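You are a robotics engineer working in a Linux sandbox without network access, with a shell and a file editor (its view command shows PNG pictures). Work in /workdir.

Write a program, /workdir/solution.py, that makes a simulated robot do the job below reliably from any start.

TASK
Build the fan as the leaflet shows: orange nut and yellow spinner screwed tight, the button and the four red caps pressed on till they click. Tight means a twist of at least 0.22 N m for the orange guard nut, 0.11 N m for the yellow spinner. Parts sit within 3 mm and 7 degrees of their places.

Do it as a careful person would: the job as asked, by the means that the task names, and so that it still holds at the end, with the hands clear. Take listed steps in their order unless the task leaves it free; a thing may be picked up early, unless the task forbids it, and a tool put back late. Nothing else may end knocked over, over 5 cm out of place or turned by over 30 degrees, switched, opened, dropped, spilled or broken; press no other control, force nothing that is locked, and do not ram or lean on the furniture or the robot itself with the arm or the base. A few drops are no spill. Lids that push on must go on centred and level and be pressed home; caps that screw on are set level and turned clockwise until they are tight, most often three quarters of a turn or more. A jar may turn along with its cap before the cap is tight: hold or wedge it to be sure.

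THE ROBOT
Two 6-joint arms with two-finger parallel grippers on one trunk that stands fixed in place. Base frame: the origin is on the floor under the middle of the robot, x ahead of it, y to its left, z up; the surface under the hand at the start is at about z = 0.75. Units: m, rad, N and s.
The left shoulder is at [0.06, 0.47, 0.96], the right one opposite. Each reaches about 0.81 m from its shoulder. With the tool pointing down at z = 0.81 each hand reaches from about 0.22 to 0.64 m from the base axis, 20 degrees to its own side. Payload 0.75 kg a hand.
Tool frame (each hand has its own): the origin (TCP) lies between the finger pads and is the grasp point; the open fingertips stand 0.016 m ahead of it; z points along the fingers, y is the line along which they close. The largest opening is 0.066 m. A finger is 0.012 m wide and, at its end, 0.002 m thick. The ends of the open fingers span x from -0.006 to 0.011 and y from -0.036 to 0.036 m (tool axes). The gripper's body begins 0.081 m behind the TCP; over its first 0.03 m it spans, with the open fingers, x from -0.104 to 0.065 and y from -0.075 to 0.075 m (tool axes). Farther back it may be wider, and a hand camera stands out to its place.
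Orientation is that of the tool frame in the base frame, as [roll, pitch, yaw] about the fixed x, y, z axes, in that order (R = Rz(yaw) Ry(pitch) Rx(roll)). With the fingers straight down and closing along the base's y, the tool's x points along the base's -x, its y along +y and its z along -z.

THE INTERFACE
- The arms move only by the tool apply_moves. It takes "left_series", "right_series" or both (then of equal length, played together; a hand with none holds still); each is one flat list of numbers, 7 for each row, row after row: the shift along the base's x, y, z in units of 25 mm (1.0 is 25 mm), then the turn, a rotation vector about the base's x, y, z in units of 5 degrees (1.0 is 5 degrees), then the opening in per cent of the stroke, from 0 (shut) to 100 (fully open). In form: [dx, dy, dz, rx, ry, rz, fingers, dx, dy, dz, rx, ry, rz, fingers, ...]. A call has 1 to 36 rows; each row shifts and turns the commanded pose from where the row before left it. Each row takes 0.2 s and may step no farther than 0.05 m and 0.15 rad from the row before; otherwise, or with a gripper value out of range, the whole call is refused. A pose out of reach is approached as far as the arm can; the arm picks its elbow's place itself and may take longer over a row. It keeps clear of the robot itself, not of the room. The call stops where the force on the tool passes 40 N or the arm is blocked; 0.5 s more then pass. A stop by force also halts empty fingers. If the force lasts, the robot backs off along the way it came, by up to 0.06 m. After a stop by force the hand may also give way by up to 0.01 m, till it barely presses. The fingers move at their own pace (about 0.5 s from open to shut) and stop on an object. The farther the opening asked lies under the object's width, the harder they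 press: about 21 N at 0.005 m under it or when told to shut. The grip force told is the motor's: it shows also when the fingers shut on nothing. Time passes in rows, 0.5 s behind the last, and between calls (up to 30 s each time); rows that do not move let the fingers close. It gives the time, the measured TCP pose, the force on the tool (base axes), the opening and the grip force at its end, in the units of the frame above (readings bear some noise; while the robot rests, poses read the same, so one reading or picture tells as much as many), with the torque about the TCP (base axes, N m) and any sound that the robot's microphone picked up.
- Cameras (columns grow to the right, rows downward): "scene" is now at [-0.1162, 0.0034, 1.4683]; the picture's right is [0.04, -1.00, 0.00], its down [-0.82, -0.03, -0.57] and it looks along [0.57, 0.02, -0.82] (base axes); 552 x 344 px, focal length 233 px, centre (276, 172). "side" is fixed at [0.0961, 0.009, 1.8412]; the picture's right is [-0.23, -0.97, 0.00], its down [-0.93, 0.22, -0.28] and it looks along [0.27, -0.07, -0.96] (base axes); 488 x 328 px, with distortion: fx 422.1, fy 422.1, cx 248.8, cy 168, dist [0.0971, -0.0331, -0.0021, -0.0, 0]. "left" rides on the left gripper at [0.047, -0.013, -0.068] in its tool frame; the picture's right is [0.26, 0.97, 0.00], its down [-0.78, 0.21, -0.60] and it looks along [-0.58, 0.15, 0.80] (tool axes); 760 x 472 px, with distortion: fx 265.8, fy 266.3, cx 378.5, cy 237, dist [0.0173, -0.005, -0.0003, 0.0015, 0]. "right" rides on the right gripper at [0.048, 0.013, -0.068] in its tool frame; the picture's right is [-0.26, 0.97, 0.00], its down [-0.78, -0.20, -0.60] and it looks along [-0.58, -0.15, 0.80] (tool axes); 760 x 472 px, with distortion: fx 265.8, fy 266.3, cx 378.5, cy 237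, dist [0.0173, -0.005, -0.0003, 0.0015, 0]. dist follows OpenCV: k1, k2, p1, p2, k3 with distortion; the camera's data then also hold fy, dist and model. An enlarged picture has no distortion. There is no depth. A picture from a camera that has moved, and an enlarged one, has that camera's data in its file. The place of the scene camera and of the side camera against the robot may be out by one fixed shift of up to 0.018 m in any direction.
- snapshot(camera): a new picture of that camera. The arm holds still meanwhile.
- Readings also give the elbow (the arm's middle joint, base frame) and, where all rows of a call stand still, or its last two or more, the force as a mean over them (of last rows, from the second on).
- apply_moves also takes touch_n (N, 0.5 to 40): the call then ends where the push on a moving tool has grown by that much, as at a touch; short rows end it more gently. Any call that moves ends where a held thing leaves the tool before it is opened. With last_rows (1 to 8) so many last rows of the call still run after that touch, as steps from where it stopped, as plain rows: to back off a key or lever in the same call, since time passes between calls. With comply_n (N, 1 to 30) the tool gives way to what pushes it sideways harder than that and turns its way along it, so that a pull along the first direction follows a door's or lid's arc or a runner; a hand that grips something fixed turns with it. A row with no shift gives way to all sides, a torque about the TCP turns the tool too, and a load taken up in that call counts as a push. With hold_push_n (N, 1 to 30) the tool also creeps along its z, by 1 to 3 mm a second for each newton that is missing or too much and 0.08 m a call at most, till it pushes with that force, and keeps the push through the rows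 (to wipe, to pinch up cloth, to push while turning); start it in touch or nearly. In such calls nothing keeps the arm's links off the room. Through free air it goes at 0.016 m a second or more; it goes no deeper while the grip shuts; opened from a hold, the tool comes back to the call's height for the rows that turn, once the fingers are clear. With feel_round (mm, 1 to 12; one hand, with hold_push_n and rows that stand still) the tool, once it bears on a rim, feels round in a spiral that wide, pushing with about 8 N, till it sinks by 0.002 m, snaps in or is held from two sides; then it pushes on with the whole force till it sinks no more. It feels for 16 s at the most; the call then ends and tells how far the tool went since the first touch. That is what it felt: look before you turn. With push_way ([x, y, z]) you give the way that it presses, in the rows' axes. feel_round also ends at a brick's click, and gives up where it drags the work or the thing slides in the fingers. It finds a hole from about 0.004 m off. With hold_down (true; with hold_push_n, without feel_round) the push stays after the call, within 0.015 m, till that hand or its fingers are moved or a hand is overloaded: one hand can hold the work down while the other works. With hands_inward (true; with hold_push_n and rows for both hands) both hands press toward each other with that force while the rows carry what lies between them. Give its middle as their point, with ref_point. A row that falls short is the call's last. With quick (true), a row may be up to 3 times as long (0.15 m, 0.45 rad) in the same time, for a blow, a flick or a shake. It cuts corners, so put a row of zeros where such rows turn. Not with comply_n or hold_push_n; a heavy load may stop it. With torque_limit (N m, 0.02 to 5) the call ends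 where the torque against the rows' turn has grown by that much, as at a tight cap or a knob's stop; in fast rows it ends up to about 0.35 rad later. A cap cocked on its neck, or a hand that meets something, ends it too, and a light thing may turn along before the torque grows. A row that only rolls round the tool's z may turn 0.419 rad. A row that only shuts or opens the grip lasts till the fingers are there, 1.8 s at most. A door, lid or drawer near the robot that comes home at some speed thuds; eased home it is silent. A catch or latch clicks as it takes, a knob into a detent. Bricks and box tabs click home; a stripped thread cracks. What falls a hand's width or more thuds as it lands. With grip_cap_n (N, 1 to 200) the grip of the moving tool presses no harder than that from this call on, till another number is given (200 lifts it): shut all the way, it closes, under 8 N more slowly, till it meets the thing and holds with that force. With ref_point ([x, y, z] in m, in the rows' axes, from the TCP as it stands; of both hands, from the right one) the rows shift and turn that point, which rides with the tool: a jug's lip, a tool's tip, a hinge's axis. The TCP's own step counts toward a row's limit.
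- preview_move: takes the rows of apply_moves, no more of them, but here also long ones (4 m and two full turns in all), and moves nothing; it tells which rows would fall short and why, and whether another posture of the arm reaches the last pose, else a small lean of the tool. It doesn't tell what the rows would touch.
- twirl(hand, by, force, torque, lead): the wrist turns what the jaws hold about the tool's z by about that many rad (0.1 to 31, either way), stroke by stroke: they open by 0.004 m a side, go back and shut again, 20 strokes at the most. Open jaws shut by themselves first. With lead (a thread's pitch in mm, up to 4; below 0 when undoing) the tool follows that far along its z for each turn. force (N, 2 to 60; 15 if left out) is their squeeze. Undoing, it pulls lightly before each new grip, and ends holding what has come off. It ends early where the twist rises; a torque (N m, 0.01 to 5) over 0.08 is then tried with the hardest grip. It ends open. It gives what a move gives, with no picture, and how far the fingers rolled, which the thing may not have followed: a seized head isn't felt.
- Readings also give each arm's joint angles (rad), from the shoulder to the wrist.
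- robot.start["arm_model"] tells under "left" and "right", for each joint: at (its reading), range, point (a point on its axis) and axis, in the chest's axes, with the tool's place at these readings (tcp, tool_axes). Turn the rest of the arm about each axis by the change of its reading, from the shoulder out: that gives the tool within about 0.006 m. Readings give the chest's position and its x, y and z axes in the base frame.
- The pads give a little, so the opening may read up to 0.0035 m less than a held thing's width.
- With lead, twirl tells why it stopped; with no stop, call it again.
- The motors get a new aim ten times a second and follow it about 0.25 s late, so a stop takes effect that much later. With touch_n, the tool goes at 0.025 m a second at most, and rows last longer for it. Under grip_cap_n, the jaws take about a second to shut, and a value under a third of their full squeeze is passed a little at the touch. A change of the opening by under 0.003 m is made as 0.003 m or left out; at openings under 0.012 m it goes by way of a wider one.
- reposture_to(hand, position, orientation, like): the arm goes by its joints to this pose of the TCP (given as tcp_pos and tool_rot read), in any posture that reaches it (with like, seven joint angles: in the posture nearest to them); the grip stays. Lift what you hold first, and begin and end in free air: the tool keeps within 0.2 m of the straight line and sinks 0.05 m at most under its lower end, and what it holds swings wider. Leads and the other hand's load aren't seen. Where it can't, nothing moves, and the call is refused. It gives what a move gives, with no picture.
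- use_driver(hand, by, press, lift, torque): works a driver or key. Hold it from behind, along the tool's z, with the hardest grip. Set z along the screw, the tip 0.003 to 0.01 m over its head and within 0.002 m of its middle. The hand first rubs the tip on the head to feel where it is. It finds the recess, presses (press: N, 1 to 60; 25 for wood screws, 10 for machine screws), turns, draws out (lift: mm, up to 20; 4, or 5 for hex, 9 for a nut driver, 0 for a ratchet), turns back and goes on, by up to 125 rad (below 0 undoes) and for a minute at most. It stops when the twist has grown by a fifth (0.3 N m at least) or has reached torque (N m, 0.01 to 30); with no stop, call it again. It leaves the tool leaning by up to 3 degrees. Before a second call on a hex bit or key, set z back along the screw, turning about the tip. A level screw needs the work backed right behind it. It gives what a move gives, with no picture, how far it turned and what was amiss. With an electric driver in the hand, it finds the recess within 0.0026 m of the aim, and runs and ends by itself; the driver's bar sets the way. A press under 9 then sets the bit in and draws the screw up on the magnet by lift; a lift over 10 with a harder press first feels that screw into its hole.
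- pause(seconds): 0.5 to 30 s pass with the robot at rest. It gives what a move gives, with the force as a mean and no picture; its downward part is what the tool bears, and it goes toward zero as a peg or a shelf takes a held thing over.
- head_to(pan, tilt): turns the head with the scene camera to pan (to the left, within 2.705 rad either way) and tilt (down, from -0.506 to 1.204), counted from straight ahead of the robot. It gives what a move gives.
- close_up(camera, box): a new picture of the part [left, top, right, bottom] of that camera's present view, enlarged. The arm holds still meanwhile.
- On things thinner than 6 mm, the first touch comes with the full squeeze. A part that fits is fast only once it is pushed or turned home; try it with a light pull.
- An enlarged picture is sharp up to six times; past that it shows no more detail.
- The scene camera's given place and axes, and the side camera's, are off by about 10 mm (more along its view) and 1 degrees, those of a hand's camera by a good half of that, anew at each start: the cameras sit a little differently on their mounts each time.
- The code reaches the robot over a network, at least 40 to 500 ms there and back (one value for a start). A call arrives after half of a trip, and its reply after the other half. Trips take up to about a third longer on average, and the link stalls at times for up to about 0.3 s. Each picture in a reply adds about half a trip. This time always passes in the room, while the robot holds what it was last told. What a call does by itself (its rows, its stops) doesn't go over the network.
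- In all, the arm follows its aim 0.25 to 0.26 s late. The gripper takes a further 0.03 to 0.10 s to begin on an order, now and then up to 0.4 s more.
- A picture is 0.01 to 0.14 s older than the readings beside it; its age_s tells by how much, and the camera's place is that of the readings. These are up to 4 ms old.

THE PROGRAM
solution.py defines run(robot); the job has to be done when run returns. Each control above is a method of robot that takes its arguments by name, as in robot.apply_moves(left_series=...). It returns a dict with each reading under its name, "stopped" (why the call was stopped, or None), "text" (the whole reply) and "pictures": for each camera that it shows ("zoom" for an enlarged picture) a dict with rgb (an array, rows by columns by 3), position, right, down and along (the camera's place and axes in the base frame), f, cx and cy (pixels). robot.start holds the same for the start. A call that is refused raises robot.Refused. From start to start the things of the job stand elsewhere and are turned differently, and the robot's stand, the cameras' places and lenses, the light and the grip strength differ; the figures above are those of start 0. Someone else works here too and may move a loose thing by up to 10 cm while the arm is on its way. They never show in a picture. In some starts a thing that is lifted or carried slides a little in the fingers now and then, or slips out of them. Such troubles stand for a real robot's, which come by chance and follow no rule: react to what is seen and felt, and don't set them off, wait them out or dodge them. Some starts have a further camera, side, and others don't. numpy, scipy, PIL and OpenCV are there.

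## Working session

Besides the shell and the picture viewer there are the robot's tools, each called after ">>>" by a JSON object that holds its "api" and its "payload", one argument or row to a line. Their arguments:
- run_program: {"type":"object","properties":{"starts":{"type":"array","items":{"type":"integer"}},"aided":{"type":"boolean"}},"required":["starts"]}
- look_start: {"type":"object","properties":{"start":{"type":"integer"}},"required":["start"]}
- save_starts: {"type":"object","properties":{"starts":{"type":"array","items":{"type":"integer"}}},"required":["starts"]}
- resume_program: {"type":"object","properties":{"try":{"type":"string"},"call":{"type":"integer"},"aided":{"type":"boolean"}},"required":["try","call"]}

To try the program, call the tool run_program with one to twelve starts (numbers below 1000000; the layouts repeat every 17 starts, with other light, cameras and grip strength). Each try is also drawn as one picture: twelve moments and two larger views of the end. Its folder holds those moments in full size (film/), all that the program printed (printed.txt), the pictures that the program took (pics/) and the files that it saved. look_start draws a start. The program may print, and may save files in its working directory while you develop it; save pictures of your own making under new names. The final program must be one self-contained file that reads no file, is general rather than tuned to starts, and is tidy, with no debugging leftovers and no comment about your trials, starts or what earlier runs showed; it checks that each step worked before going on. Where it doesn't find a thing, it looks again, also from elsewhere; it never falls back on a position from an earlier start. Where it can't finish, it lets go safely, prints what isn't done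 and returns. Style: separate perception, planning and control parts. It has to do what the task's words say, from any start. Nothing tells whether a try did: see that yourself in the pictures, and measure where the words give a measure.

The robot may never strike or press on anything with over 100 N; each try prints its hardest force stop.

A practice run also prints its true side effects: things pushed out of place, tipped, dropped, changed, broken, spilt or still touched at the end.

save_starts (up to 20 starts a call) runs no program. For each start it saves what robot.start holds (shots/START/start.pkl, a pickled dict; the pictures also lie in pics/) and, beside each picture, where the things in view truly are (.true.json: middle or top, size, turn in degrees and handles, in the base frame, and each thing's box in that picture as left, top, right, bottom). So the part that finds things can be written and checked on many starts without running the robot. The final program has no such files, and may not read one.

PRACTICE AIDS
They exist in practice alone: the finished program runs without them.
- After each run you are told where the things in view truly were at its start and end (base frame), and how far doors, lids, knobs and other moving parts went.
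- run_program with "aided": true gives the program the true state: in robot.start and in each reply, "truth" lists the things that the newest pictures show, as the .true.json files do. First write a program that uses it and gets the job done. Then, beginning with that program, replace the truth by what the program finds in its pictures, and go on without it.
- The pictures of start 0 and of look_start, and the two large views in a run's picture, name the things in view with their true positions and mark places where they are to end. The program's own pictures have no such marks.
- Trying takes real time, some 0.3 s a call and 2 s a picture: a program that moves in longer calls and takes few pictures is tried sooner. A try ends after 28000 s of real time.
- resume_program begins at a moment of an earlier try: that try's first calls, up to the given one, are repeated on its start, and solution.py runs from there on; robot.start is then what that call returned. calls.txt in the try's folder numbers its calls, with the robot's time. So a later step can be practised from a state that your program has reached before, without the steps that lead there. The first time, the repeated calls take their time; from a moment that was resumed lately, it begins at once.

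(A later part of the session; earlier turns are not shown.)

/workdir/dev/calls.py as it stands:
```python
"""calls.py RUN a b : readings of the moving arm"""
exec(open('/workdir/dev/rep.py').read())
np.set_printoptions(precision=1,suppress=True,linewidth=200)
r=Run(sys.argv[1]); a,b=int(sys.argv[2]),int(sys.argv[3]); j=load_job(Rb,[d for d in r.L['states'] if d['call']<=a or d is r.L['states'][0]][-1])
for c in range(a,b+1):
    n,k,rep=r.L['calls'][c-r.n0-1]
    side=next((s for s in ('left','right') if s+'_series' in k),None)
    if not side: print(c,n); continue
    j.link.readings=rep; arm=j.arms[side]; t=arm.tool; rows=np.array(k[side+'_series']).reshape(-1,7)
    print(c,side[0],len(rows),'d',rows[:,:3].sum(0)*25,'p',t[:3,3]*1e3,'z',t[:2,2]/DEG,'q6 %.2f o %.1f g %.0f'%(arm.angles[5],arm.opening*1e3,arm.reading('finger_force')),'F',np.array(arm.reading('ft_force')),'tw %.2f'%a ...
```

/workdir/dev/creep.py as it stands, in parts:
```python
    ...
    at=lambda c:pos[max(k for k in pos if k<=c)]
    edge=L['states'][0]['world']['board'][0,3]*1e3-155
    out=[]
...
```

```bash
cd /workdir && sed -i "s/^    edge=L\['states'\]/    if not L['states']: continue\n    edge=L['states']/" dev/creep.py && python dev/creep.py '063_*3?' '065_*' '068_*' '069_*'; python dev/calls.py 069_start61 378 386; python dev/calls.py 069_start61 394 400;  python dev/calls.py 069_start61 431 456; python dev/calls.py 069_start61 601 631
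```

```text
063_start31 nut l x-edge  70 y   85 move   -7    4  -15 t1 | spi l x-edge  72 y   88 move    0    4   -3 t1 | end x-edge 72
063_start32 nut r x-edge  70 y  -46 move   -7    2  -20 t1 | spi r x-edge  73 y  -54 move    0   -0   -1 t1 | end x-edge 75
063_start33 nut r x-edge  70 y  -35 move   -1   -7  -24 t1 | spi r x-edge  83 y  -38 move   -2  -18  -18 t1 | end x-edge 80
063_start34 nut r x-edge  83 y  -55 move   -3   -2    0 t1 | spi r x-edge  80 y  -56 move   -2    1   -3 t1 | end x-edge 77
063_start35 nut l x-edge  64 y   74 move   -0    3   -3 t0 | spi l x-edge  63 y   79 move   -2   -1    2 t0 | end x-edge 62
065_start30 nut r x-edge  99 y  -28 move  -12    5  -16 t2 | spi r x-edge 106 y  -26 move   -0   -0   -7 t1 | end x-edge 100
065_start36 nut r x-edge  95 y  -21 move   -2    3  -18 t1 | spi l x-edge  97 y  -24 move    0    0    0 t1 | spi l x-edge  97 y  -24 move    0    0    0 t1 | spi l x-edge  97 y  -24 move    0    0    0 t1 | spi l x-edge  97 y  -24 move    0    0    0 t1 | spi l x-edge  97 y  -24 move    0    0    0 t1 | spi l x-edge  97 y  -24 move    0    0    0 t1 | spi l x-edge  97 y  -24 move    0    0    0 t1 | end x-edge 97
065_start37 nut r x-edge  62 y  -58 move  -13    6  -20 t3 | spi r x-edge  65 y  -58 move   -7    0   -6 t1 | end x-edge 69
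065_start38 nut l x-edge  88 y   65 move    0   11  -26 t2 | spi l x-edge  82 y   65 move   -3    6  -18 t1 | end x-edge 80
065_start39 nut r x-edge  80 y -100 move   -5   -3  -33 t2 | spi r x-edge  81 y -101 move   -0   -4   -3 t1 | end x-edge 80
065_start40 nut r x-edge  74 y  -72 move   -5   -5  -26 t1 | spi r x-edge  82 y  -73 move  -11    7  -17 t1 | end x-edge 66
065_start41 nut r x-edge  66 y  -68 move   -4   -1    0 t1 | spi r x-edge  62 y  -69 move   -2   -2  -24 t2 | end x-edge 56
065_start42 nut r x-edge  78 y  -82 move  -10   -0  -20 t1 | spi l x-edge  82 y  -82 move    0    0    0 t0 | spi l x-edge  82 y  -82 move    0    0    0 t0 | spi l x-edge  82 y  -82 move    0    0    0 t0 | spi l x-edge  82 y  -82 move    0    0    0 t0 | spi l x-edge  82 y  -82 move    0    0    0 t0 | spi l x-edge  82 y  -82 move    0    0    0 t0 | spi l x-edge  82 y  -82 move    0    0    0 t0 | spi l x-edge  82 y  -82 move    0    0    0 t0 | end x-edge 82
065_start43 nut r x-edge  76 y  -91 move   -5   -1  -38 t1 | spi r x-edge  82 y  -86 move   -5   -1  -21 t1 | end x-edge 81
065_start44  | end x-edge 71
065_start45 nut r x-edge  44 y  -77 move    2   -4   -3 t1 | spi r x-edge  54 y  -84 move    4   -4   -2 t0 | end x-edge 45
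065_start46 nut l x-edge  74 y   91 move   10    8  -10 t1 | spi l x-edge  65 y   85 move    0    3   -8 t1 | end x-edge 77
068_start47 nut r x-edge  83 y  -26 move  -11   -4  -19 t1 | spi r x-edge  65 y  -34 move  -10   -2   -2 t1 | end x-edge 56
068_start48 nut l x-edge  81 y   85 move   -5    6  -24 t2 | spi l x-edge  76 y   91 move    6    6    0 t1 | end x-edge 82
068_start49 nut r x-edge  58 y  -48 move   -6   -6  -11 t1 | spi r x-edge  55 y  -59 move   -0   -8  -13 t1 | end x-edge 56
068_start50 nut r x-edge  84 y  -36 move   -4   -0  -26 t2 | spi r x-edge  81 y  -39 move  -11  -10  -15 t4 | end x-edge 72
068_start51 nut r x-edge  59 y  -28 move   -1    0  -10 t1 | spi r x-edge  57 y  -28 move   -4   -7   -6 t1 | end x-edge 53
068_start52 nut l x-edge  74 y   87 move   -2    8   -9 t0 | spi l x-edge  71 y   95 move   -5    3   -5 t0 | end x-edge 67
068_start53 nut r x-edge  91 y  -53 move  -10   -4  -18 t2 | spi r x-edge  82 y  -54 move   -4   -1  -37 t2 | end x-edge 79
068_start54 nut r x-edge  84 y  -51 move   -2    1  -18 t1 | spi r x-edge  82 y  -50 move   -5    2   -4 t1 | end x-edge 77
068_start55 nut l x-edge  72 y   75 move   -1    2   -2 t0 | spi l x-edge  70 y   76 move   -2    2   -6 t0 | end x-edge 68
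068_start56 nut r x-edge  78 y -100 move   -6    0  -32 t2 | spi r x-edge  74 y  -97 move   -6   -0  -21 t2 | end x-edge 69
068_start57 nut r x-edge  65 y  -71 move   -7    3  -34 t1 | spi r x-edge  58 y  -68 move    1   -1   -7 t1 | end x-edge 61
068_start58 nut l x-edge 111 y   89 move    8   18  -15 t1 | spi l x-edge 120 y  112 move    0    1   -5 t0 | end x-edge 117
069_start59 nut r x-edge  91 y  -93 move  -11   -5  -12 t1 | spi r x-edge  82 y  -98 move   -1   -1    0 t1 | end x-edge 82
069_start60 nut r x-edge  58 y  -93 move   -2    2  -36 t1 | spi r x-edge  57 y  -91 move   -3    0   -2 t1 | end x-edge 54
069_start61 nut r x-edge  52 y  -66 move  -22   -3  -50 t2 | spi r x-edge  29 y  -68 move  -49  -15  -12 t13 | end x-edge -20
069_start62 nut r x-edge  73 y  -83 move   -0   -5   -8 t0 | spi r x-edge  73 y  -88 move    2   -1    0 t1 | end x-edge 74
069_start63 nut l x-edge  79 y  100 move    2   10  -50 t1 | spi l x-edge  81 y  110 move   -3    3  -10 t1 | end x-edge 79
069_start64 nut r x-edge  61 y  -30 move   -8   -0  -14 t1 | nut l x-edge  58 y   40 move   -0    1   -1 t1 | spi l x-edge  55 y   40 move   -2    4   -9 t1 | end x-edge 50
069_start65 nut l x-edge  81 y   92 move    1    4  -29 t3 | spi l x-edge  81 y   96 move   -2    0    1 t0 | end x-edge 75
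069_start66 nut r x-edge  77 y  -48 move   -4   -6   -8 t1 | spi r x-edge  82 y  -59 move    2   -7  -18 t1 | end x-edge 85
069_start67 nut r x-edge 110 y  -37 move   -6   -3  -13 t1 | spi r x-edge 106 y  -43 move    1   -7  -10 t1 | end x-edge 107
069_start68 nut r x-edge  76 y  -72 move   -2   -3   -9 t1 | spi r x-edge  75 y  -76 move    1   -1   -2 t1 | end x-edge 78
069_start69 nut l x-edge 100 y   77 move   -2    3   -2 t0 | spi l x-edge  98 y   80 move   -8   -5   -5 t1 | end x-edge 90
069_start70 nut r x-edge  78 y  -64 move   -3   -3  -11 t1 | spi r x-edge  75 y  -66 move    2   -3   -5 t1 | end x-edge 79
378 r 1 d [ 0.1 -0.3 -1.2] p [388.6 -67.3 875.7] z [0.7 0.4] q6 -2.74 o 61.8 g 0 F [0.4 1.2 3.2] tw 0.02   
379 r 1 d [ 3.5 -1.1  7.9] p [387.6 -69.  873.8] z [ 0.6 -0.1] q6 -2.74 o 61.8 g 0 F [ 1.7  1.6 -0.4] tw -0.03   
380 r 1 d [0. 0. 0.] p [388.3 -68.6 873. ] z [0.8 0.1] q6 -2.60 o 61.8 g 0 F [ 7.7  7.9 -1.1] tw 0.12   
381 r 2 d [0. 0. 0.] p [387.7 -68.3 873.1] z [0.7 0.2] q6 -2.60 o 46.6 g 33 F [2.2 4.5 0. ] tw 0.06   
382 r 13 d [0. 0. 0.] p [388.5 -73.4 873.5] z [ 0.5 -0.6] q6 2.60 o 46.6 g 33 F [-0.8 -2.  -0.2] tw 0.13 {'torque_limit': 0.21}  
383 r 2 d [0. 0. 0.] p [389.1 -72.  873.7] z [ 0.7 -0.2] q6 2.60 o 61.8 g 0 F [-1.7 -1.3 -0.9] tw 0.05   
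384 r 14 d [0. 0. 0.] p [389.1 -71.2 874. ] z [ 0.8 -0. ] q6 -2.74 o 61.8 g 0 F [-1.  -0.5 -1.5] tw -0.05   
385 r 3 d [-1.7  5.1 36.2] p [388.5 -68.9 899.6] z [0.1 0. ] q6 -2.75 o 61.8 g 0 F [ 1.6  0.9 -4.6] tw -0.08   
386 snapshot
394 r 1 d [ 0.  -0.3 -2. ] p [382.9 -72.7 876.9] z [0.6 0.6] q6 -2.75 o 61.8 g 0 F [4.8 6.2 1. ] tw 0.08   
395 r 1 d [-1.3  4.7  3.1] p [382.8 -72.7 878.2] z [0.5 0.5] q6 -2.75 o 61.8 g 0 F [-5.4 -6.  -1.7] tw 0.00   
396 r 1 d [0. 0. 0.] p [382.8 -72.6 879.2] z [0.4 0.4] q6 -2.61 o 61.8 g 0 F [-4.7 -5.9 -2. ] tw 0.08   
397 r 2 d [0. 0. 0.] p [383.  -72.6 879.4] z [0.5 0.4] q6 -2.61 o 46.6 g 33 F [-1.2 -1.   1.5] tw 0.10   
398 r 13 d [0. 0. 0.] p [384.9 -74.7 879.8] z [0.5 0.3] q6 2.58 o 46.6 g 33 F [-0.7 -3.3  3. ] tw 0.16 {'torque_limit': 0.21}  
399 r 2 d [0. 0. 0.] p [384.9 -73.  880.1] z [0.5 0.8] q6 2.59 o 61.8 g 0 F [-2.4 -5.1 -1.2] tw 0.09   
400 r 14 d [0. 0. 0.] p [385.  -72.2 880.1] z [0.8 0.8] q6 -2.73 o 61.8 g 0 F [-1.  -2.8  0.6] tw -0.09   
431 r 1 d [0.7 0.8 0. ] p [372.2 -76.3 873.7] z [-0.  -0.3] q6 -2.75 o 61.8 g 0 F [-7.  -9.9 -0.2] tw -0.09   
432 r 1 d [ 2.2 -1.3  6.4] p [372.1 -76.1 874.8] z [-0.1 -0.4] q6 -2.75 o 61.8 g 0 F [-2.4 -1.6 -0.9] tw -0.04   
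433 r 1 d [0. 0. 0.] p [372.3 -75.9 874.8] z [-0.1 -0.3] q6 -2.61 o 61.8 g 0 F [-0.1 -0.1 -1.5] tw 0.11   
434 r 2 d [0. 0. 0.] p [373.1 -76.4 874.8] z [ 0.  -0.4] q6 -2.60 o 46.6 g 33 F [-2.6 -3.9 -0.7] tw 0.01   
435 r 13 d [0. 0. 0.] p [372.1 -77.7 875.9] z [-0.2 -0.6] q6 2.59 o 46.6 g 33 F [ 0.3 -1.1  0.9] tw 0.11 {'torque_limit': 0.21}  
436 r 2 d [0. 0. 0.] p [374.1 -74.8 875.9] z [0.4 0.2] q6 2.60 o 61.8 g 0 F [4.2 4.5 0.1] tw 0.05   
437 r 14 d [0. 0. 0.] p [373.3 -75.  876. ] z [0.1 0.2] q6 -2.74 o 61.8 g 0 F [ 0.7  1.1 -0.1] tw -0.09   
438 r 1 d [0. 0. 0.] p [373.8 -75.5 875.9] z [0.3 0. ] q6 -2.60 o 61.8 g 0 F [-0.5  0.2 -0.2] tw 0.05   
439 r 2 d [0. 0. 0.] p [373.8 -75.4 876. ] z [0.3 0. ] q6 -2.60 o 45.5 g 34 F [-1.2 -1.5  0.2] tw -0.09   
440 r 13 d [0. 0. 0.] p [374.1 -75.6 875.5] z [0.6 0. ] q6 2.60 o 45.1 g 32 F [-3.  -4.6 -0.4] tw 0.08 {'torque_limit': 0.21}  
441 r 2 d [0. 0. 0.] p [374.2 -75.9 875.5] z [ 0.6 -0.1] q6 2.60 o 61.4 g 0 F [-2.  -1.8 -1.6] tw 0.02   
442 r 14 d [0. 0. 0.] p [373.  -74.7 876.7] z [0.1 0.2] q6 -2.75 o 61.4 g 0 F [0.9 1.4 0. ] tw -0.05   
443 r 1 d [0. 0. 0.] p [373.1 -75.7 876.6] z [ 0.2 -0.1] q6 -2.60 o 61.4 g 0 F [-2.4 -2.4 -0.5] tw 0.14   
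444 r 2 d [0. 0. 0.] p [376.4 -77.8 876.3] z [ 0.4 -0.1] q6 -2.60 o 45.5 g 33 F [3.7 2.6 1. ] tw 0.12   
445 r 13 d [0. 0. 0.] p [372.5 -74.7 875.3] z [0.5 0.1] q6 2.59 o 45.5 g 33 F [-5.6 -7.4  0.3] tw 0.13 {'torque_limit': 0.21}  
446 r 2 d [0. 0. 0.] p [371.8 -75.4 876.1] z [ 0.2 -0.2] q6 2.60 o 61.4 g 0 F [-0.6 -1.7  0. ] tw 0.10   
447 r 14 d [0. 0. 0.] p [372.  -75.2 876.2] z [ 0.1 -0. ] q6 -2.73 o 61.4 g 0 F [-1.3 -0.4  0. ] tw -0.14   
448 r 1 d [0. 0. 0.] p [372.7 -75.4 876.1] z [ 0.3 -0.1] q6 -2.60 o 61.4 g 0 F [-2.4 -2.6  0.5] tw 0.10   
449 r 2 d [0. 0. 0.] p [375.  -77.7 876. ] z [ 0.3 -0.2] q6 -2.60 o 45.5 g 33 F [3.9 4.1 2.7] tw 0.06   
450 r 13 d [0. 0. 0.] p [374.  -76.1 875.3] z [0.5 0. ] q6 2.59 o 45.5 g 32 F [-1.3 -1.1 -0.2] tw 0.08 {'torque_limit': 0.21}  
451 r 2 d [0. 0. 0.] p [372.8 -76.9 876.6] z [ 0.  -0.3] q6 2.60 o 61.4 g 0 F [-5.4 -6.4 -1.6] tw 0.09   
452 r 14 d [0. 0. 0.] p [373.8 -75.1 877.1] z [0.3 0.2] q6 -2.74 o 61.4 g 0 F [ 2.6  2.3 -0.3] tw -0.10   
453 r 1 d [0. 0. 0.] p [373.6 -75.5 877. ] z [0.3 0. ] q6 -2.60 o 61.4 g 0 F [-0.4 -2.5 -0.4] tw 0.09   
454 r 2 d [0. 0. 0.] p [374.9 -77.2 876.7] z [ 0.4 -0.2] q6 -2.60 o 45.5 g 32 F [ 1.8 -1.8  1.3] tw 0.14   
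455 r 1 d [0. 0. 0.] p [374.8 -77.3 876.7] z [ 0.2 -0.1] q6 -2.57 o 45.5 g 33 F [-3.2 -4.6 -0.3] tw 0.19   
456 r 1 d [0. 0. 0.] p [375.  -77.3 876.7] z [ 0.2 -0.1] q6 -2.54 o 45.5 g 33 F [ 1.6 -0.1  2.2] tw 0.15   
601 r 1 d [-0.1 -0.1 -1.9] p [362.5 -70.  923.2] z [0.5 0.8] q6 -2.75 o 40.7 g 0 F [3.7 6.1 2.3] tw 0.02   
602 r 1 d [-1.9  1.3  3.4] p [362.2 -70.1 921.9] z [0.5 0.9] q6 -2.75 o 40.7 g 0 F [5.9 8.6 0.4] tw -0.09   
603 r 1 d [0. 0. 0.] p [361.7 -70.1 921.9] z [0.4 0.9] q6 -2.61 o 40.7 g 0 F [ 4.4  5.3 -0.7] tw 0.05   
604 r 2 d [0. 0. 0.] p [362.1 -70.2 921.9] z [0.5 0.9] q6 -2.60 o 24.4 g 33 F [ 3.5  5.5 -0.2] tw 0.12   
605 r 13 d [0. 0. 0.] p [361.6 -70.7 921.7] z [0.4 0.7] q6 2.58 o 24.1 g 33 F [5.4 9.3 1.7] tw 0.14 {'torque_limit': 0.12}  
606 r 2 d [0. 0. 0.] p [361.1 -70.6 921.8] z [0.3 0.7] q6 2.59 o 41.1 g 0 F [ 0.7  1.6 -1.2] tw 0.07   
607 r 14 d [0. 0. 0.] p [361.2 -70.7 921.8] z [0.6 0.6] q6 -2.73 o 41.1 g 0 F [-0.3  1.4 -1.4] tw -0.07   
608 r 1 d [0. 0. 0.] p [360.4 -70.7 922.1] z [0.3 0.7] q6 -2.60 o 41.1 g 0 F [-1.3 -1.7 -1.3] tw 0.09   
609 r 2 d [0. 0. 0.] p [359.5 -68.9 922.5] z [0.3 0.9] q6 -2.59 o 22.2 g 33 F [-0.4  0.9 -0.4] tw 0.03   
610 r 13 d [0. 0. 0.] p [360.3 -71.  920.6] z [0.3 0.5] q6 2.60 o 21.5 g 33 F [-1.6 -2.  -0.3] tw 0.05 {'torque_limit': 0.12}  
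611 r 2 d [0. 0. 0.] p [360.2 -70.7 920.7] z [0.3 0.6] q6 2.61 o 41.4 g 0 F [ 2.3  4.2 -1.6] tw 0.10   
612 r 14 d [0. 0. 0.] p [361.7 -71.9 921.8] z [0.2 0.5] q6 -2.74 o 41.4 g 0 F [-2.9 -2.9 -1.8] tw -0.11   
613 r 3 d [-0.5  3.1 30.2] p [364.6 -69.8 946.7] z [0.4 0.1] q6 -2.76 o 41.4 g 0 F [-1.4 -3.1 -3.9] tw -0.05   
614 snapshot
615 close_up
616 r 5 d [-16.6 -14.2 -12.9] p [349.4 -83.1 937. ] z [-0.1  0.3] q6 -2.75 o 41.4 g 0 F [ 8.  11.1  0.3] tw 0.11   
617 r 1 d [ 0.1 -0.6 -4. ] p [348.8 -83.6 933.2] z [-0.   0.3] q6 -2.75 o 41.4 g 0 F [ 9.4 10.3 -0.1] tw 0.11   
618 r 1 d [ 0.5 -0.4 -4. ] p [348.8 -83.6 931.5] z [0.1 0.5] q6 -2.75 o 41.4 g 0 F [ 6.2  9.2 -0.3] tw 0.08   
619 r 1 d [ 0.5 -0.3 -4. ] p [349.2 -83.4 929.9] z [0.2 0.7] q6 -2.75 o 41.4 g 0 F [5.4 7.2 0.6] tw 0.02   
620 r 1 d [ 0.2 -0.5 -4. ] p [348.8 -83.7 927.1] z [0.3 0.7] q6 -2.75 o 41.4 g 0 F [3.9 7.7 1.2] tw -0.05   
621 r 1 d [ 0.5 -0.3 -2.8] p [348.8 -83.8 924.8] z [0.3 0.8] q6 -2.75 o 41.4 g 0 F [4.1 5.7 1.9] tw 0.03   
622 r 1 d [ 0.5 -0.2 -1.4] p [349.  -83.5 924.4] z [0.4 1. ] q6 -2.75 o 41.4 g 0 F [3.3 4.9 1.8] tw -0.06   
623 r 1 d [ 0.4 -0.4 -1.2] p [348.9 -83.7 923. ] z [0.5 1. ] q6 -2.75 o 41.4 g 0 F [3.9 3.6 1.6] tw -0.11   
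624 r 1 d [-0.3  2.4  5.3] p [348.5 -84.1 922.9] z [0.4 0.9] q6 -2.75 o 41.4 g 0 F [ 0.5  1.3 -1.3] tw 0.02   
625 r 1 d [0. 0. 0.] p [347.1 -84.6 922.9] z [-0.   0.7] q6 -2.61 o 41.4 g 0 F [-2.2 -2.1 -3.1] tw 0.15   
626 r 2 d [0. 0. 0.] p [348.5 -84.7 923.1] z [0.3 0.8] q6 -2.60 o 24.8 g 33 F [2.9 2.9 0.3] tw 0.08   
627 r 13 d [0. 0. 0.] p [348.5 -84.  923.3] z [0.4 0.9] q6 2.59 o 24.4 g 33 F [-2.  -2.7 -1.8] tw 0.11 {'torque_limit': 0.12}  
628 r 2 d [0. 0. 0.] p [347.8 -85.2 923.1] z [0.2 0.6] q6 2.59 o 41.4 g 0 F [ 0.5 -0.3 -3.4] tw 0.12   
629 r 14 d [0. 0. 0.] p [347.5 -81.9 923.7] z [0.4 1.3] q6 -2.74 o 41.4 g 0 F [ 5.   6.4 -0.6] tw -0.06   
630 r 3 d [ 4.3 -4.  31.9] p [350.  -85.3 948.3] z [-0.2 -0.2] q6 -2.76 o 41.4 g 0 F [ 0.   0.3 -5.6] tw -0.09   
631 snapshot
```

```bash
cd /workdir; ls; wc -l src/*; ls runs | tail -30
```

```text
dev
pics
runs
shots
solution.py
src
start0
tmp
   142 src/a_geometry.py
    73 src/b_mesh.py
   129 src/c_shapes.py
   115 src/d_kin.py
   124 src/d_world.py
   236 src/e_vision.py
   169 src/f_search.py
   246 src/f_track.py
    64 src/f_unseated.py
   131 src/g_calibration.py
   134 src/h_room.py
   300 src/i_holds.py
   188 src/j_station.py
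   226 src/k_arm.py
   191 src/l_crew.py
   354 src/m_skills.py
   144 src/n_job.py
  2966 total
065_start43
065_start44
065_start45
065_start46
066_start44
067_start42
068_start47
068_start48
068_start49
068_start50
068_start51
068_start52
068_start53
068_start54
068_start55
068_start56
068_start57
068_start58
069_start59
069_start60
069_start61
069_start62
069_start63
069_start64
069_start65
069_start66
069_start67
069_start68
069_start69
069_start70
```

```bash
cd /workdir; cat src/j_station.py src/m_skills.py
```

```text
# ======================================================================================
# Planning: where to build the fan
# ======================================================================================

EDGE_MARGIN = 68 * MM       # how far inside the board's edge the shaft has to stay
SCREW_LOOK = 25 * MM        # how high over its grip the hand looks at a part that it is going to screw on
HANDLE_COSTS = {FOOT: 0, NUT: 10, SPINNER: 30}      # drawing the fan by a part that is screwed on may loosen that


def screwing_pose(chain, step, foot_place, wrist=0.0):
    """The tool right over a part on the shaft, its fingertips clear of what the part comes down on."""
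    point = apply(foot_place, step.home[:3, 3] + (6 * MM + FINGER_SECTIONS[-1, 0]) * UP)
    return pose(point, facing(heading(point - chain.shoulder) - wrist)) @ pose([-1 * MM, 0, 0])


def screwing_cost(chain, step, foot_place):
    """What it costs an arm to screw a part on. It wants reach to spare, since the fan shifts a little in the work."""
    tool = screwing_pose(chain, step, foot_place)
    return float(chain.strain(tool) + 15 * shortfall(chain.spare(tool), 45 * MM) ** 2)


def least_screwing_cost(chains, step, foot_place):
    return min(screwing_cost(chain, step, foot_place) for chain in chains.values()) if step.twist else 0.0


def waypoints(start, end, count):
    return [nudged(start, difference(end, start) * share) for share in np.linspace(0, 1, count)]


def stands_at(world, station):
    motion = difference(station, world.foot.place)
    return length(motion[:3]) < 12 * MM and length(motion[3:]) < 6 * DEG


def lane_to(world, station):
    """Points that the foot's sole sweeps on its way to a station."""
    sole = FOOT.cloud[FOOT.cloud[:, 2] < 6 * MM][::8]
    return np.vstack([apply(place, sole) for place in waypoints(world.foot.place, station, 6)])


def in_the_way(world, station):
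    if stands_at(world, station):
        return []
    lane = cKDTree(lane_to(world, station)[:, :2])
    return [part for part in world.loose if lane.query(part.place[:2, 3])[0] < part.kind.radius + 15 * MM]


def station_cost(chains, world, station, picks):
    """An estimate of what it costs to do the steps that are left with the foot at a station."""
    steps = world.steps_left
    cost = sum(least_screwing_cost(chains, step, station) for step in steps)
    blocking, unused = in_the_way(world, station) if np.isfinite(cost) else [], list(world.loose)
    for step in steps:
        if not np.isfinite(cost):
            break
        seats, options = {side: seat_costs_by_way(chain, step, station) for side, chain in chains.items()}, {}
        for part in (part for part in unused if part.kind is step.kind):
            fetcher = min(chains, key=lambda side: length(part.place[:3, 3] - chains[side].shoulder))
            relays = [seats[side].min() + RELAY_COST * (1 + 2 * (side != fetcher) + (part.kind not in SMALL))
                      for side in chains]
            overhung = length((part.place - station)[:2, 3]) < 0.14 + part.kind.radius / 2 and step not in STEPS[:2]
            direct = [] if overhung or part in blocking else [(picks[side, part] + seats[side]).min() for side in chains]
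            options[part] = min(relays + direct)
        if options:
            part = min(options, key=options.get)
            cost += options[part]
            unused.remove(part)
    motion = difference(station, world.foot.place)
    return cost + RELAY_COST * (not stands_at(world, station)) + 6 * length(motion[:3]) + 2 * length(motion[3:])


def is_trapped(chains, world, part):
    """Whether no hand can get at a loose part."""
    tools, obstacles = part.place @ holds_of(part.kind)[1], Obstacles(world)
    return all(np.isinf(pick_costs(chain, part.kind, tools, obstacles)).all() for chain in chains.values())


def likely_stations(chains, world):
    """Places for the foot that promise well, with the estimates of their costs; its present place comes first."""
    here, reach = world.foot.place, BOARD_HALF - EDGE_MARGIN
    fanless = world.with_foot_at(lifted(here, -1.0))
    obstacles = Obstacles(fanless)
    picks = {(side, part): pick_costs(chain, part.kind, part.place @ holds_of(part.kind)[1], obstacles).min(1)
             for side, chain in chains.items() for part in world.loose}
    trapped = [part for part in world.loose if is_trapped(chains, world, part) > is_trapped(chains, fanless, part)]
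    grid = np.stack(np.meshgrid(np.linspace(-1, 1, 13), np.linspace(-1, 1, 45), [0]), -1).reshape(-1, 3)
    points = [point for point in apply(world.board, grid * np.r_[reach, 0]) if length(point - here[:3, 3]) < 0.3]
    turns = np.arange(-2, 3) * 18 * DEG if handle_of(world).kind is FOOT else [0.0]
    stations = [pose(point, rot_z(heading(here[:3, 0]) + turn)) for point in points for turn in turns]
    likely = [(station_cost(chains, world, here, picks), here)]
    options = [(station_cost(chains, world, station, picks), station) for station in stations]
    for cost, station in sorted(options, key=lambda option: option[0]):
        if len(likely) == 9 or not np.isfinite(cost):
            break
        if (all(length(difference(station, other) * [1, 1, 1, 0, 0, 0.05]) > 35 * MM for _, other in likely[1:])
                and not any(part in in_the_way(world, station) or is_trapped(chains, world.with_foot_at(station), part)
                            for part in trapped)):
            likely.append((cost, station))
    return likely


def handle_of(world):
    """The part by which the fan can be drawn along, if there is one."""
    last = world.fan[-1]
    return world.foot if last.kind in (FOOT, BUTTON, REAR) else last if last.kind in (NUT, SPINNER) else None


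def plan_drag(chains, world, station):
    """How to draw the fan to a station, or else as far towards it as one hold allows."""
    handle = handle_of(world)
    kind, (tilts, holds) = handle.kind, holds_of(handle.kind)
    obstacles, here = Obstacles(world), world.foot.place
    tools = handle.place @ holds
    starts = {side: pick_costs(chain, kind, tools[:, :, None], obstacles)[..., 0] + tilt_cost(tilts)[:, None]
              for side, chain in chains.items()}
    for share in (1.0, 0.7, 0.5, 0.3):
        motion, plans = nudged(here, difference(station, here) * share) @ inverse(here), []
        for side, chain in chains.items():
            costs = starts[side] + chain.strain(lifted(motion @ tools, 25 * MM)) + chain.strain(lifted(tools, 25 * MM))
            costs[np.abs(chain.solve(motion @ tools) - chain.solve(tools)).max(-1) > 2] = np.inf
            best = np.unravel_index(np.argmin(costs), costs.shape)
            plans.append(Transfer(costs[best] + HANDLE_COSTS[kind], side, handle, holds[best], motion @ handle.place))
        if cheapest(plans).part:
            return cheapest(plans)
    return NO_TRANSFER


def plan_clearing(chains, world, station):
    """A relay for a part that is in the foot's way or hard to fit from where it is; none when nothing is left."""
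    blocking, lane = in_the_way(world, station), [lane_to(world, station)]
    for part in sorted(world.loose, key=lambda part: part.kind.radius):
        cost = np.inf if part in blocking else Prospect(chains, world, part, station).cost(part.place)
        if cost > RELAY_COST:
            plan = (plan_relay if np.isfinite(cost) else plan_fetching)(chains, world, part, station, lane)
            if plan.cost + 1 < cost:
                return plan
    return NO_TRANSFER


def plan_next(chains, world, station):
    """The next transfer of the job. Parts are laid out before the rear guard goes on and before the fan is moved."""
    step, there = world.steps_left[0], stands_at(world, station)
    station = world.foot.place if there else station
    parts = [part for part in world.loose if part.kind is step.kind]
    fitting = plan_fitting(chains, world, parts, step)
    if step.kind is BUTTON and fitting.cost < 2.5:
        return fitting
    if step.kind is REAR or not there:
        plan = plan_clearing(chains, world, station)
        if plan.part:
            return plan
    if not there:
        return NO_TRANSFER if in_the_way(world, station) else plan_drag(chains, world, station)
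    if fitting.cost < 2 * RELAY_COST:
        return fitting
    relay = cheapest(plan_fetching(chains, world, part, station) for part in parts)
    return relay if relay.cost + RELAY_COST < fitting.cost else fitting


def rehearse(chains, world, station, limit):
    """Plans the rest of the job on a copy of the world. Gives its cost, in which steps left undone weigh heavily."""
    world, cost = world.copy(), 0.0
    while world.steps_left and cost < limit:
        plan = plan_next(chains, world, station)
        if not plan.part:
            break
        if plan.step:
            plan.part.place = world.seat(plan.step)
            world.fit(plan.part, plan.step)
            cost += least_screwing_cost(chains, plan.step, world.foot.place)
        elif plan.part in world.fan:
            world.move_fan(plan.spot @ inverse(plan.part.place))
        else:
            plan.part.place = settled(plan.part.kind, plan.spot)
        cost += plan.cost if plan.step else RELAY_COST + plan.cost / 2
    return cost + 100 * len(world.steps_left)


def plan_station(chains, world):
    """Where the foot should stand for the rest of the job, which may be where it is."""
    best, least = world.foot.place, np.inf
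    for estimate, station in likely_stations(chains, world) if handle_of(world) else []:
        if estimate + 4 < least:
            cost = rehearse(chains, world, station, min(least, 100))
            if cost < least:
                best, least = station, cost
    return best

# ======================================================================================
# Control: handling the parts
# ======================================================================================

SEATING_TURNS = np.array([0, 1, -1, 0, 2, -2]) * DEG     # how the front guard is turned from try to try
WOUND_BACK, STROKE = -2.75, 5.2     # the wrist's angle before a stroke of screwing, and the stroke
HARDEST_DRAG = 32                   # the force reading, joint friction included, at which a hold on the fan is given up
FREE_STROKES, MOST_STROKES = 7, 12   # a thread runs free for a little over six turns


@dataclass
class Load:
    """A part in a hand."""
    arm: Arm
    part: Part
    held: np.ndarray        # its pose in the tool frame
    plan: Transfer

    @property
    def kind(self):
        return self.part.kind

    @property
    def place(self):
        return self.arm.tool @ self.held

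    @property
    def cloud(self):
        return apply(self.held, self.kind.cloud[::3])


class Hands(Crew):
    """The single actions of the job. Each one checks its result and raises a Setback if that is amiss."""
    load = None
    mislaid = None      # the step whose part has left the hand on its way to its seat
    pending = None      # the step whose part is on its seat but has not yet been seen to be home
    strokes = 0         # how many strokes of screwing it has had
    tugs = 0            # how often the fan has been drawn along by a part that is screwed on
    fastened = 0        # 1 once that part has been pressed or screwed on, more if it needs nothing else for sure

    def find_fan(self, shot, load=(), world=None):
        if not locate_fan(shot, world or self.world, load):
            raise Setback("the fan is not where it was")

    def find_again(self, arm, part):
        """Measures a part from close by. Tells whether it lies as it was thought to."""
        world, before = self.world, part.place
        shot = self.look(arm, around(part.kind, part.place, 20 * MM))
        if part in world.fan:
            self.find_fan(shot)
        else:
            part.place = refind(shot, world, part)
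            if part.place is None:
                world.forget(part)
                raise Setback(f"the {part.kind.name} is not where it was")
        part.inspected &= is_near(part.kind, part.place, before, 30 * DEG)
        return is_near(part.kind, part.place, before, 8 * DEG)

    def inspect(self, part):
        """Looks closely at a small part that does not stand upright, to see how it rests and which end is which."""
        for _ in range(2):
            axis = part.place[:3, 2] if abs(part.place[2, 2]) < 0.5 else None
            if self.find_again(self.bring_eye_to(part, axis), part) or tilt_of(part.place) < 1:
                break
        part.inspected = True

    def grasp(self, plan):
        """Shuts a hand on a part. If the part turns out to lie otherwise, it only notes that and gives False."""
        arm, part = self.arms[plan.side], plan.part
        self.travel(arm, backed(part.place @ plan.hold, LOOK_BACK), GRIPS[part.kind].wide)
        if not self.find_again(arm, part):
            return False
        goal = part.place @ plan.hold
        if arm.approach(goal, way=goal[:3, 2]) > 3 * MM:
            raise Setback(f"the fingers did not get round the {part.kind.name}")
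        if arm.resistance(goal[:3, 2]) > 8:
            arm.ease()
        arm.shut()
        if not arm.holds(part.kind):
            raise Setback(f"the fingers shut to {arm.opening / MM:.0f} mm on the {part.kind.name}")
        return True

    def take(self, plan):
        """Lifts a part and measures how it lies in the hand."""
        if not self.grasp(plan):
            return False
        arm, part = self.arms[plan.side], plan.part
        held = inverse(arm.tool) @ part.place
        held = shifted(held, [0, inverse(plan.hold)[1, 3] - held[1, 3], 0])
        self.world.forget(part)
        self.load = Load(arm, part, held, plan)
        self.lift_clear()
        self.watch_load()
        return True

    def lift_clear(self):
        """Raises the part in the hand straight up, off the board or out of whatever it stands in."""
        load, arm, cloud = self.load, self.load.arm, self.world.cloud()
        around_it = cloud[np.linalg.norm(cloud[:, :2] - load.place[:2, 3], axis=1) < load.kind.radius + 3 * MM]
        height = max(45 * MM, around_it[:, 2].max(initial=0) + 12 * MM - load.place[2, 3])
        start = arm.tool
        arm.move(lifted(start, 15 * MM), 0.3)
        if arm.resistance(UP) > 9.5 and arm.miss(start)[2] > -5 * MM:
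            self.mislaid = load.plan.step
            self.let_go(arm, GRIPS[load.kind].loose)
            raise Setback(f"the {load.kind.name} is stuck")
        arm.move(arm.chain.drawn_in(lifted(start, min(height, 90 * MM))))

    def watch_load(self, *subjects):
        """Checks that the part is still in the hand and measures how it lies there."""
        load = self.load
        if not load.arm.holds(load.kind):
            raise Setback(f"the {load.kind.name} has slipped out of the fingers")
        shot = self.look(load.arm, np.vstack([around(load.kind, load.place, 8 * MM), *subjects]))
        held = held_pose(shot, load.kind, load.held, self.world.parts)
        if held is None:
            raise Setback(f"the {load.kind.name} does not show in the hand")
        load.held, load.part.place = held, shot.tool @ held
        return shot

    def carry(self, place):
        load = self.load
        self.travel(load.arm, load.arm.chain.drawn_in(place @ inverse(load.held)), load=load.cloud)

    def let_go(self, arm, opening):
        """Opens the fingers and draws them off the part."""
        with contextlib.suppress(Setback):
            arm.ease()
        arm.open_to(opening)
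        self.load = None
        arm.move(backed(arm.tool, 20 * MM), 0.3)
        arm.move(arm.chain.drawn_in(backed(arm.tool, LOOK_BACK - 20 * MM)))

    def set_down(self, spot, hold):
        """Leaves the part in the hand at a spot on the board."""
        load = self.load
        arm, part = load.arm, load.part
        self.travel(arm, arm.chain.drawn_in(lifted(spot @ hold, 35 * MM)), load=load.cloud)
        self.watch_load()
        goal = plan_lowering(arm.chain, self.world, load.kind, spot, hold, load.held)
        arm.approach(lifted(goal, 4 * MM), load.held[:3, 3])
        arm.push(2)
        part.place = settled(part.kind, load.place)
        self.let_go(arm, max(GRIPS[part.kind].wide, plan_release(self.world, part, arm.tool)))
        self.world.loose.append(part)
        self.find_again(arm, part)

    def drag(self, plan):
        """Draws the fan along the board, taking some of its weight so that its feet slide."""
        before = plan.part.place
        if not self.grasp(plan):
            return
        for step, part in self.world.fitted.items():
            if part is plan.part:       # a part that has served as a handle is tightened again
                self.expect(step)
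                self.strokes, self.tugs = FREE_STROKES, self.tugs + 1
        arm = self.arms[plan.side]
        start = arm.tool
        goal = plan.spot @ inverse(before) @ start
        try:
            for _ in range(7):
                if arm.miss(start)[2] > -4 * MM:
                    arm.nudge(np.r_[7 * MM * UP, 0, 0, 0])
            for tool in waypoints(start, goal, int(length(arm.miss(goal)) / (15 * MM)) + 3)[1:] + [goal]:
                step = difference(lifted(tool, 4 * MM * (arm.resistance(UP) < 10)), arm.tool)
                arm.nudge(step * min(1, 25 * MM / length(step[:3])))
                if not arm.holds(plan.part.kind):
                    raise Setback("the fan has slipped out of the fingers")
                if length(arm.reading("ft_force")) > HARDEST_DRAG:
                    arm.chain.failed.append(arm.tool)
                    break
        finally:
            motion = difference(arm.tool, start) * [1, 1, 0, 0, 0, 1]
            self.world.move_fan(nudged(plan.part.place, motion) @ inverse(plan.part.place))
        self.let_go(arm, GRIPS[plan.part.kind].wide)
        self.find_fan(self.look(arm))

    def sight_seat(self, step):
        """Measures the part in the hand, in pictures that also show its seat."""
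        return self.watch_load(around(CAP, lifted(self.world.seat(step), max(0.0, step.entry - CAP.height))))

    def choose_turn(self, step):
        turn = plan_seating(self.load.arm.chain, self.world, step, self.load.held)
        if turn is None:
            raise Setback(f"the {step.kind.name} cannot be brought to its seat as it lies in the hand")
        return turn

    def hand_at_seat(self, step, turn):
        return self.world.seat(step) @ turn @ inverse(self.load.held)

    def look_at_seat(self, step, turn):
        """Measures the part in the hand and its seat in the same pictures. Gives the hand's pose for the part's home."""
        shot = self.sight_seat(step)
        if step.kind in SMALL:
            locate_fan(shot, self.world, [self.load.part])
        elif step.kind is not FRONT:    # from close by it hides the rear guard
            track_fan(shot, self.world, 4 * MM, [self.load.part])
        return self.hand_at_seat(step, turn)

    def insert(self, step, turn):
        """Lowers the part in the hand onto its seat. Tells whether it has gone on."""
        arm, point, clicks = self.load.arm, self.load.held[:3, 3], self.link.clicks
        arm.approach(lifted(self.hand_at_seat(step, turn), step.entry + HOVER), point)
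        goal, point = self.look_at_seat(step, turn), self.load.held[:3, 3]
        if angle_between(goal[:3, 2], arm.tool[:3, 2]) > 2.5 * DEG:
            arm.move(lifted(goal, step.entry + HOVER + 5 * MM), 0.3)
        arm.creep(lifted(goal, step.entry + 2 * MM), point, onward=True)
        if step.kind is REAR:
            if arm.creep(lifted(goal, -1.5 * MM), point, press=7 * MM) < 6 * MM:
                arm.shuffle(self.world.foot.place)
        elif step.kind is PROPELLER:
            arm.push(step.push, 3.0)
            if -arm.miss(goal, point)[2] > step.entry / 2:
                arm.feel_in(step.push)
        else:
            arm.feel_in(step.push)
        if self.link.clicks > clicks:
            return True
        arm.ease()
        if step.kind in SMALL:
            goal, point = self.look_at_seat(step, turn), self.load.held[:3, 3]
        miss = arm.miss(goal, point)
        return -miss[2] < (step.entry + step.rest) / 2 and length(miss[:2]) < (3 * MM if step.kind in SMALL else 8 * MM)

    def press(self, arm, step, clicks):
        """Pushes down ever harder until there are more clicks than this."""
        for extra in (2, 6):
            if self.link.clicks == clicks:
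                arm.push(step.push + extra, 2.4)

    def bring_home(self, step):
        """Puts the part in the hand on its seat, clicks it on if it clicks, and lets go."""
        load, world = self.load, self.world
        arm, clicks = load.arm, self.link.clicks
        self.carry(lifted(world.seat(step) @ self.choose_turn(step), step.over + HOVER + 22 * MM))
        if not locate_fan(self.sight_seat(step), world, [load.part]) and step.kind is not FRONT:
            raise Setback("the fan is not where it was")
        turn = self.choose_turn(step)
        for twist in turns_about_z(SEATING_TURNS if step.kind is FRONT else np.zeros(3)):
            self.carry(lifted(world.seat(step) @ turn, step.over + HOVER + 22 * MM))
            before = load.held
            if self.insert(step, turn @ twist):
                break
            if step.kind in SMALL and not is_near(step.kind, load.held, before, 10 * DEG):
                raise Setback(f"the {step.kind.name} has tipped in the fingers")
            self.lift_clear()
        else:
            raise Setback(f"the {step.kind.name} does not go onto its seat")
        if step.clicks:
            self.press(arm, step, clicks)
        load.part.place = load.place if step.kind is PROPELLER else load.place @ inverse(turn)
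        opening = plan_release(world, load.part, arm.tool)
        world.fit(load.part, step)
        self.expect(step, step.clicks and self.link.clicks > clicks)
        self.let_go(arm, opening)

    def expect(self, step, clicked=False):
        """Notes that a step's part is to be looked at on its seat."""
        self.pending, self.strokes, self.fastened = step, 0, 2 * (clicked or not step.rest)

    def error_on_seat(self, arm, step):
        """Measures a fitted part. Gives its pose in the frame of its home, or None if it does not show there."""
        part, below = self.world.fitted[step], self.world.up_to(step)
        shot, before = self.look(arm, around(step.kind, part.place, 15 * MM)), below.foot.place
        if not locate_fan(shot, below, [part]):
            return None
        part.place = below.foot.place @ inverse(before) @ part.place
        place = seated_pose(shot, below, step, part.place)
        part.place = part.place if place is None else place
        return None if place is None else inverse(below.seat(step)) @ place

    def height_on_seat(self, step):
        """How high over its home a fitted part sits; None if it is off its seat, and then it counts as loose again."""
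        part, seen = self.world.fitted[step], False
        for eye in (self.eye_on, self.bring_eye_to):
            error = self.error_on_seat(eye(part), step)
            seen |= error is not None
            if error is not None and (is_seated(step, error) or self.fastened and step.rest):
                if step.kind is REAR:
                    self.world.centre_under_guard()
                return error[2, 3]
        self.world.loose += [part] * seen
        del self.world.fitted[step]
        return None

    def centre_over(self, arm, step):
        """Brings the open fingers down around a part on the shaft, with the wrist wound back."""
        goal = screwing_pose(arm.chain, step, self.world.foot.place, WOUND_BACK)
        self.travel(arm, arm.chain.drawn_in(lifted(goal, SCREW_LOOK)), GRIPS[step.kind].wide)
        self.find_fan(self.look(arm, around(step.kind, self.world.fitted[step].place, 15 * MM)))
        goal = screwing_pose(arm.chain, step, self.world.foot.place, WOUND_BACK)
        if arm.approach(goal) > 3 * MM:
            raise Setback(f"the fingers did not get round the {step.kind.name}")
        arm.ease()
        return goal

    def tighten(self, arm, step, idle):
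        """One stroke in small steps, given the twist that the wrist shows when idle. Tells whether the part is tight.

        The readings are noisy, so medians count. A slightly lower twist that lasts will do, as the fingers may slip.
        """
        twists, free = [0.0] * 16, False
        while arm.angles[5] < WOUND_BACK + STROKE:
            arm.roll(0.15 if free else 0.03)
            twists.append(arm.twist - idle)
            free = max(twists[-2:]) < 0.08
            if np.median(twists[-3:]) > step.twist or np.median(twists[-16:]) > 0.82 * step.twist:
                return True
        return False

    def screw_on(self, step):
        """Runs a part down its thread in quick strokes, and then tightens it."""
        place = self.world.foot.place
        arm = min(self.arms.values(), key=lambda arm: (screwing_cost(arm.chain, step, place),
                                                       length(place[:3, 3] - arm.chain.shoulder)))
        goal, idles = self.centre_over(arm, step), []
        for _ in range(MOST_STROKES):
            arm.roll(0.15)
            idles.append(arm.twist)
            arm.shut()
            if not arm.holds(step.kind):
                raise Setback(f"the fingers shut to {arm.opening / MM:.0f} mm on the {step.kind.name}")
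            self.strokes += 1
            if self.strokes <= FREE_STROKES:
                if not arm.spin(STROKE, 0.6 * step.twist):
                    self.strokes = FREE_STROKES
                    arm.ease()
            elif self.tighten(arm, step, np.median(idles)):
                self.fastened += 1
                return self.let_go(arm, GRIPS[step.kind].wide)
            arm.open_to(GRIPS[step.kind].wide)
            arm.roll(WOUND_BACK - arm.angles[5])
            miss = arm.miss(goal)
            if length(miss[:2]) > 2 * MM or abs(miss[2]) > 2.5 * MM:
                goal = self.centre_over(arm, step)
        raise Setback(f"the {step.kind.name} does not come tight")

    def push_on(self, step):
        """Presses a part on with the shut fingertips."""
        part, clicks = self.world.fitted[step], self.link.clicks
        plan = plan_push(self.chains, self.world, step)
        if not plan.part:
            raise Setback(f"the top of the {step.kind.name} cannot be reached")
        arm = self.arms[plan.side]
        self.travel(arm, arm.chain.drawn_in(lifted(self.world.seat(step) @ plan.hold, 30 * MM)), GRIPS[step.kind].wide)
        self.find_fan(self.look(arm, around(step.kind, part.place)))
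        goal = self.world.seat(step) @ plan.hold
        arm.shut()
        arm.approach(lifted(goal, step.rest + 2 * MM))
        self.press(arm, step, clicks)
        self.fastened += 1 + (self.link.clicks > clicks)
        arm.move(arm.chain.drawn_in(lifted(arm.tool, 30 * MM)))
        arm.open_to(GRIPS[step.kind].wide)
```

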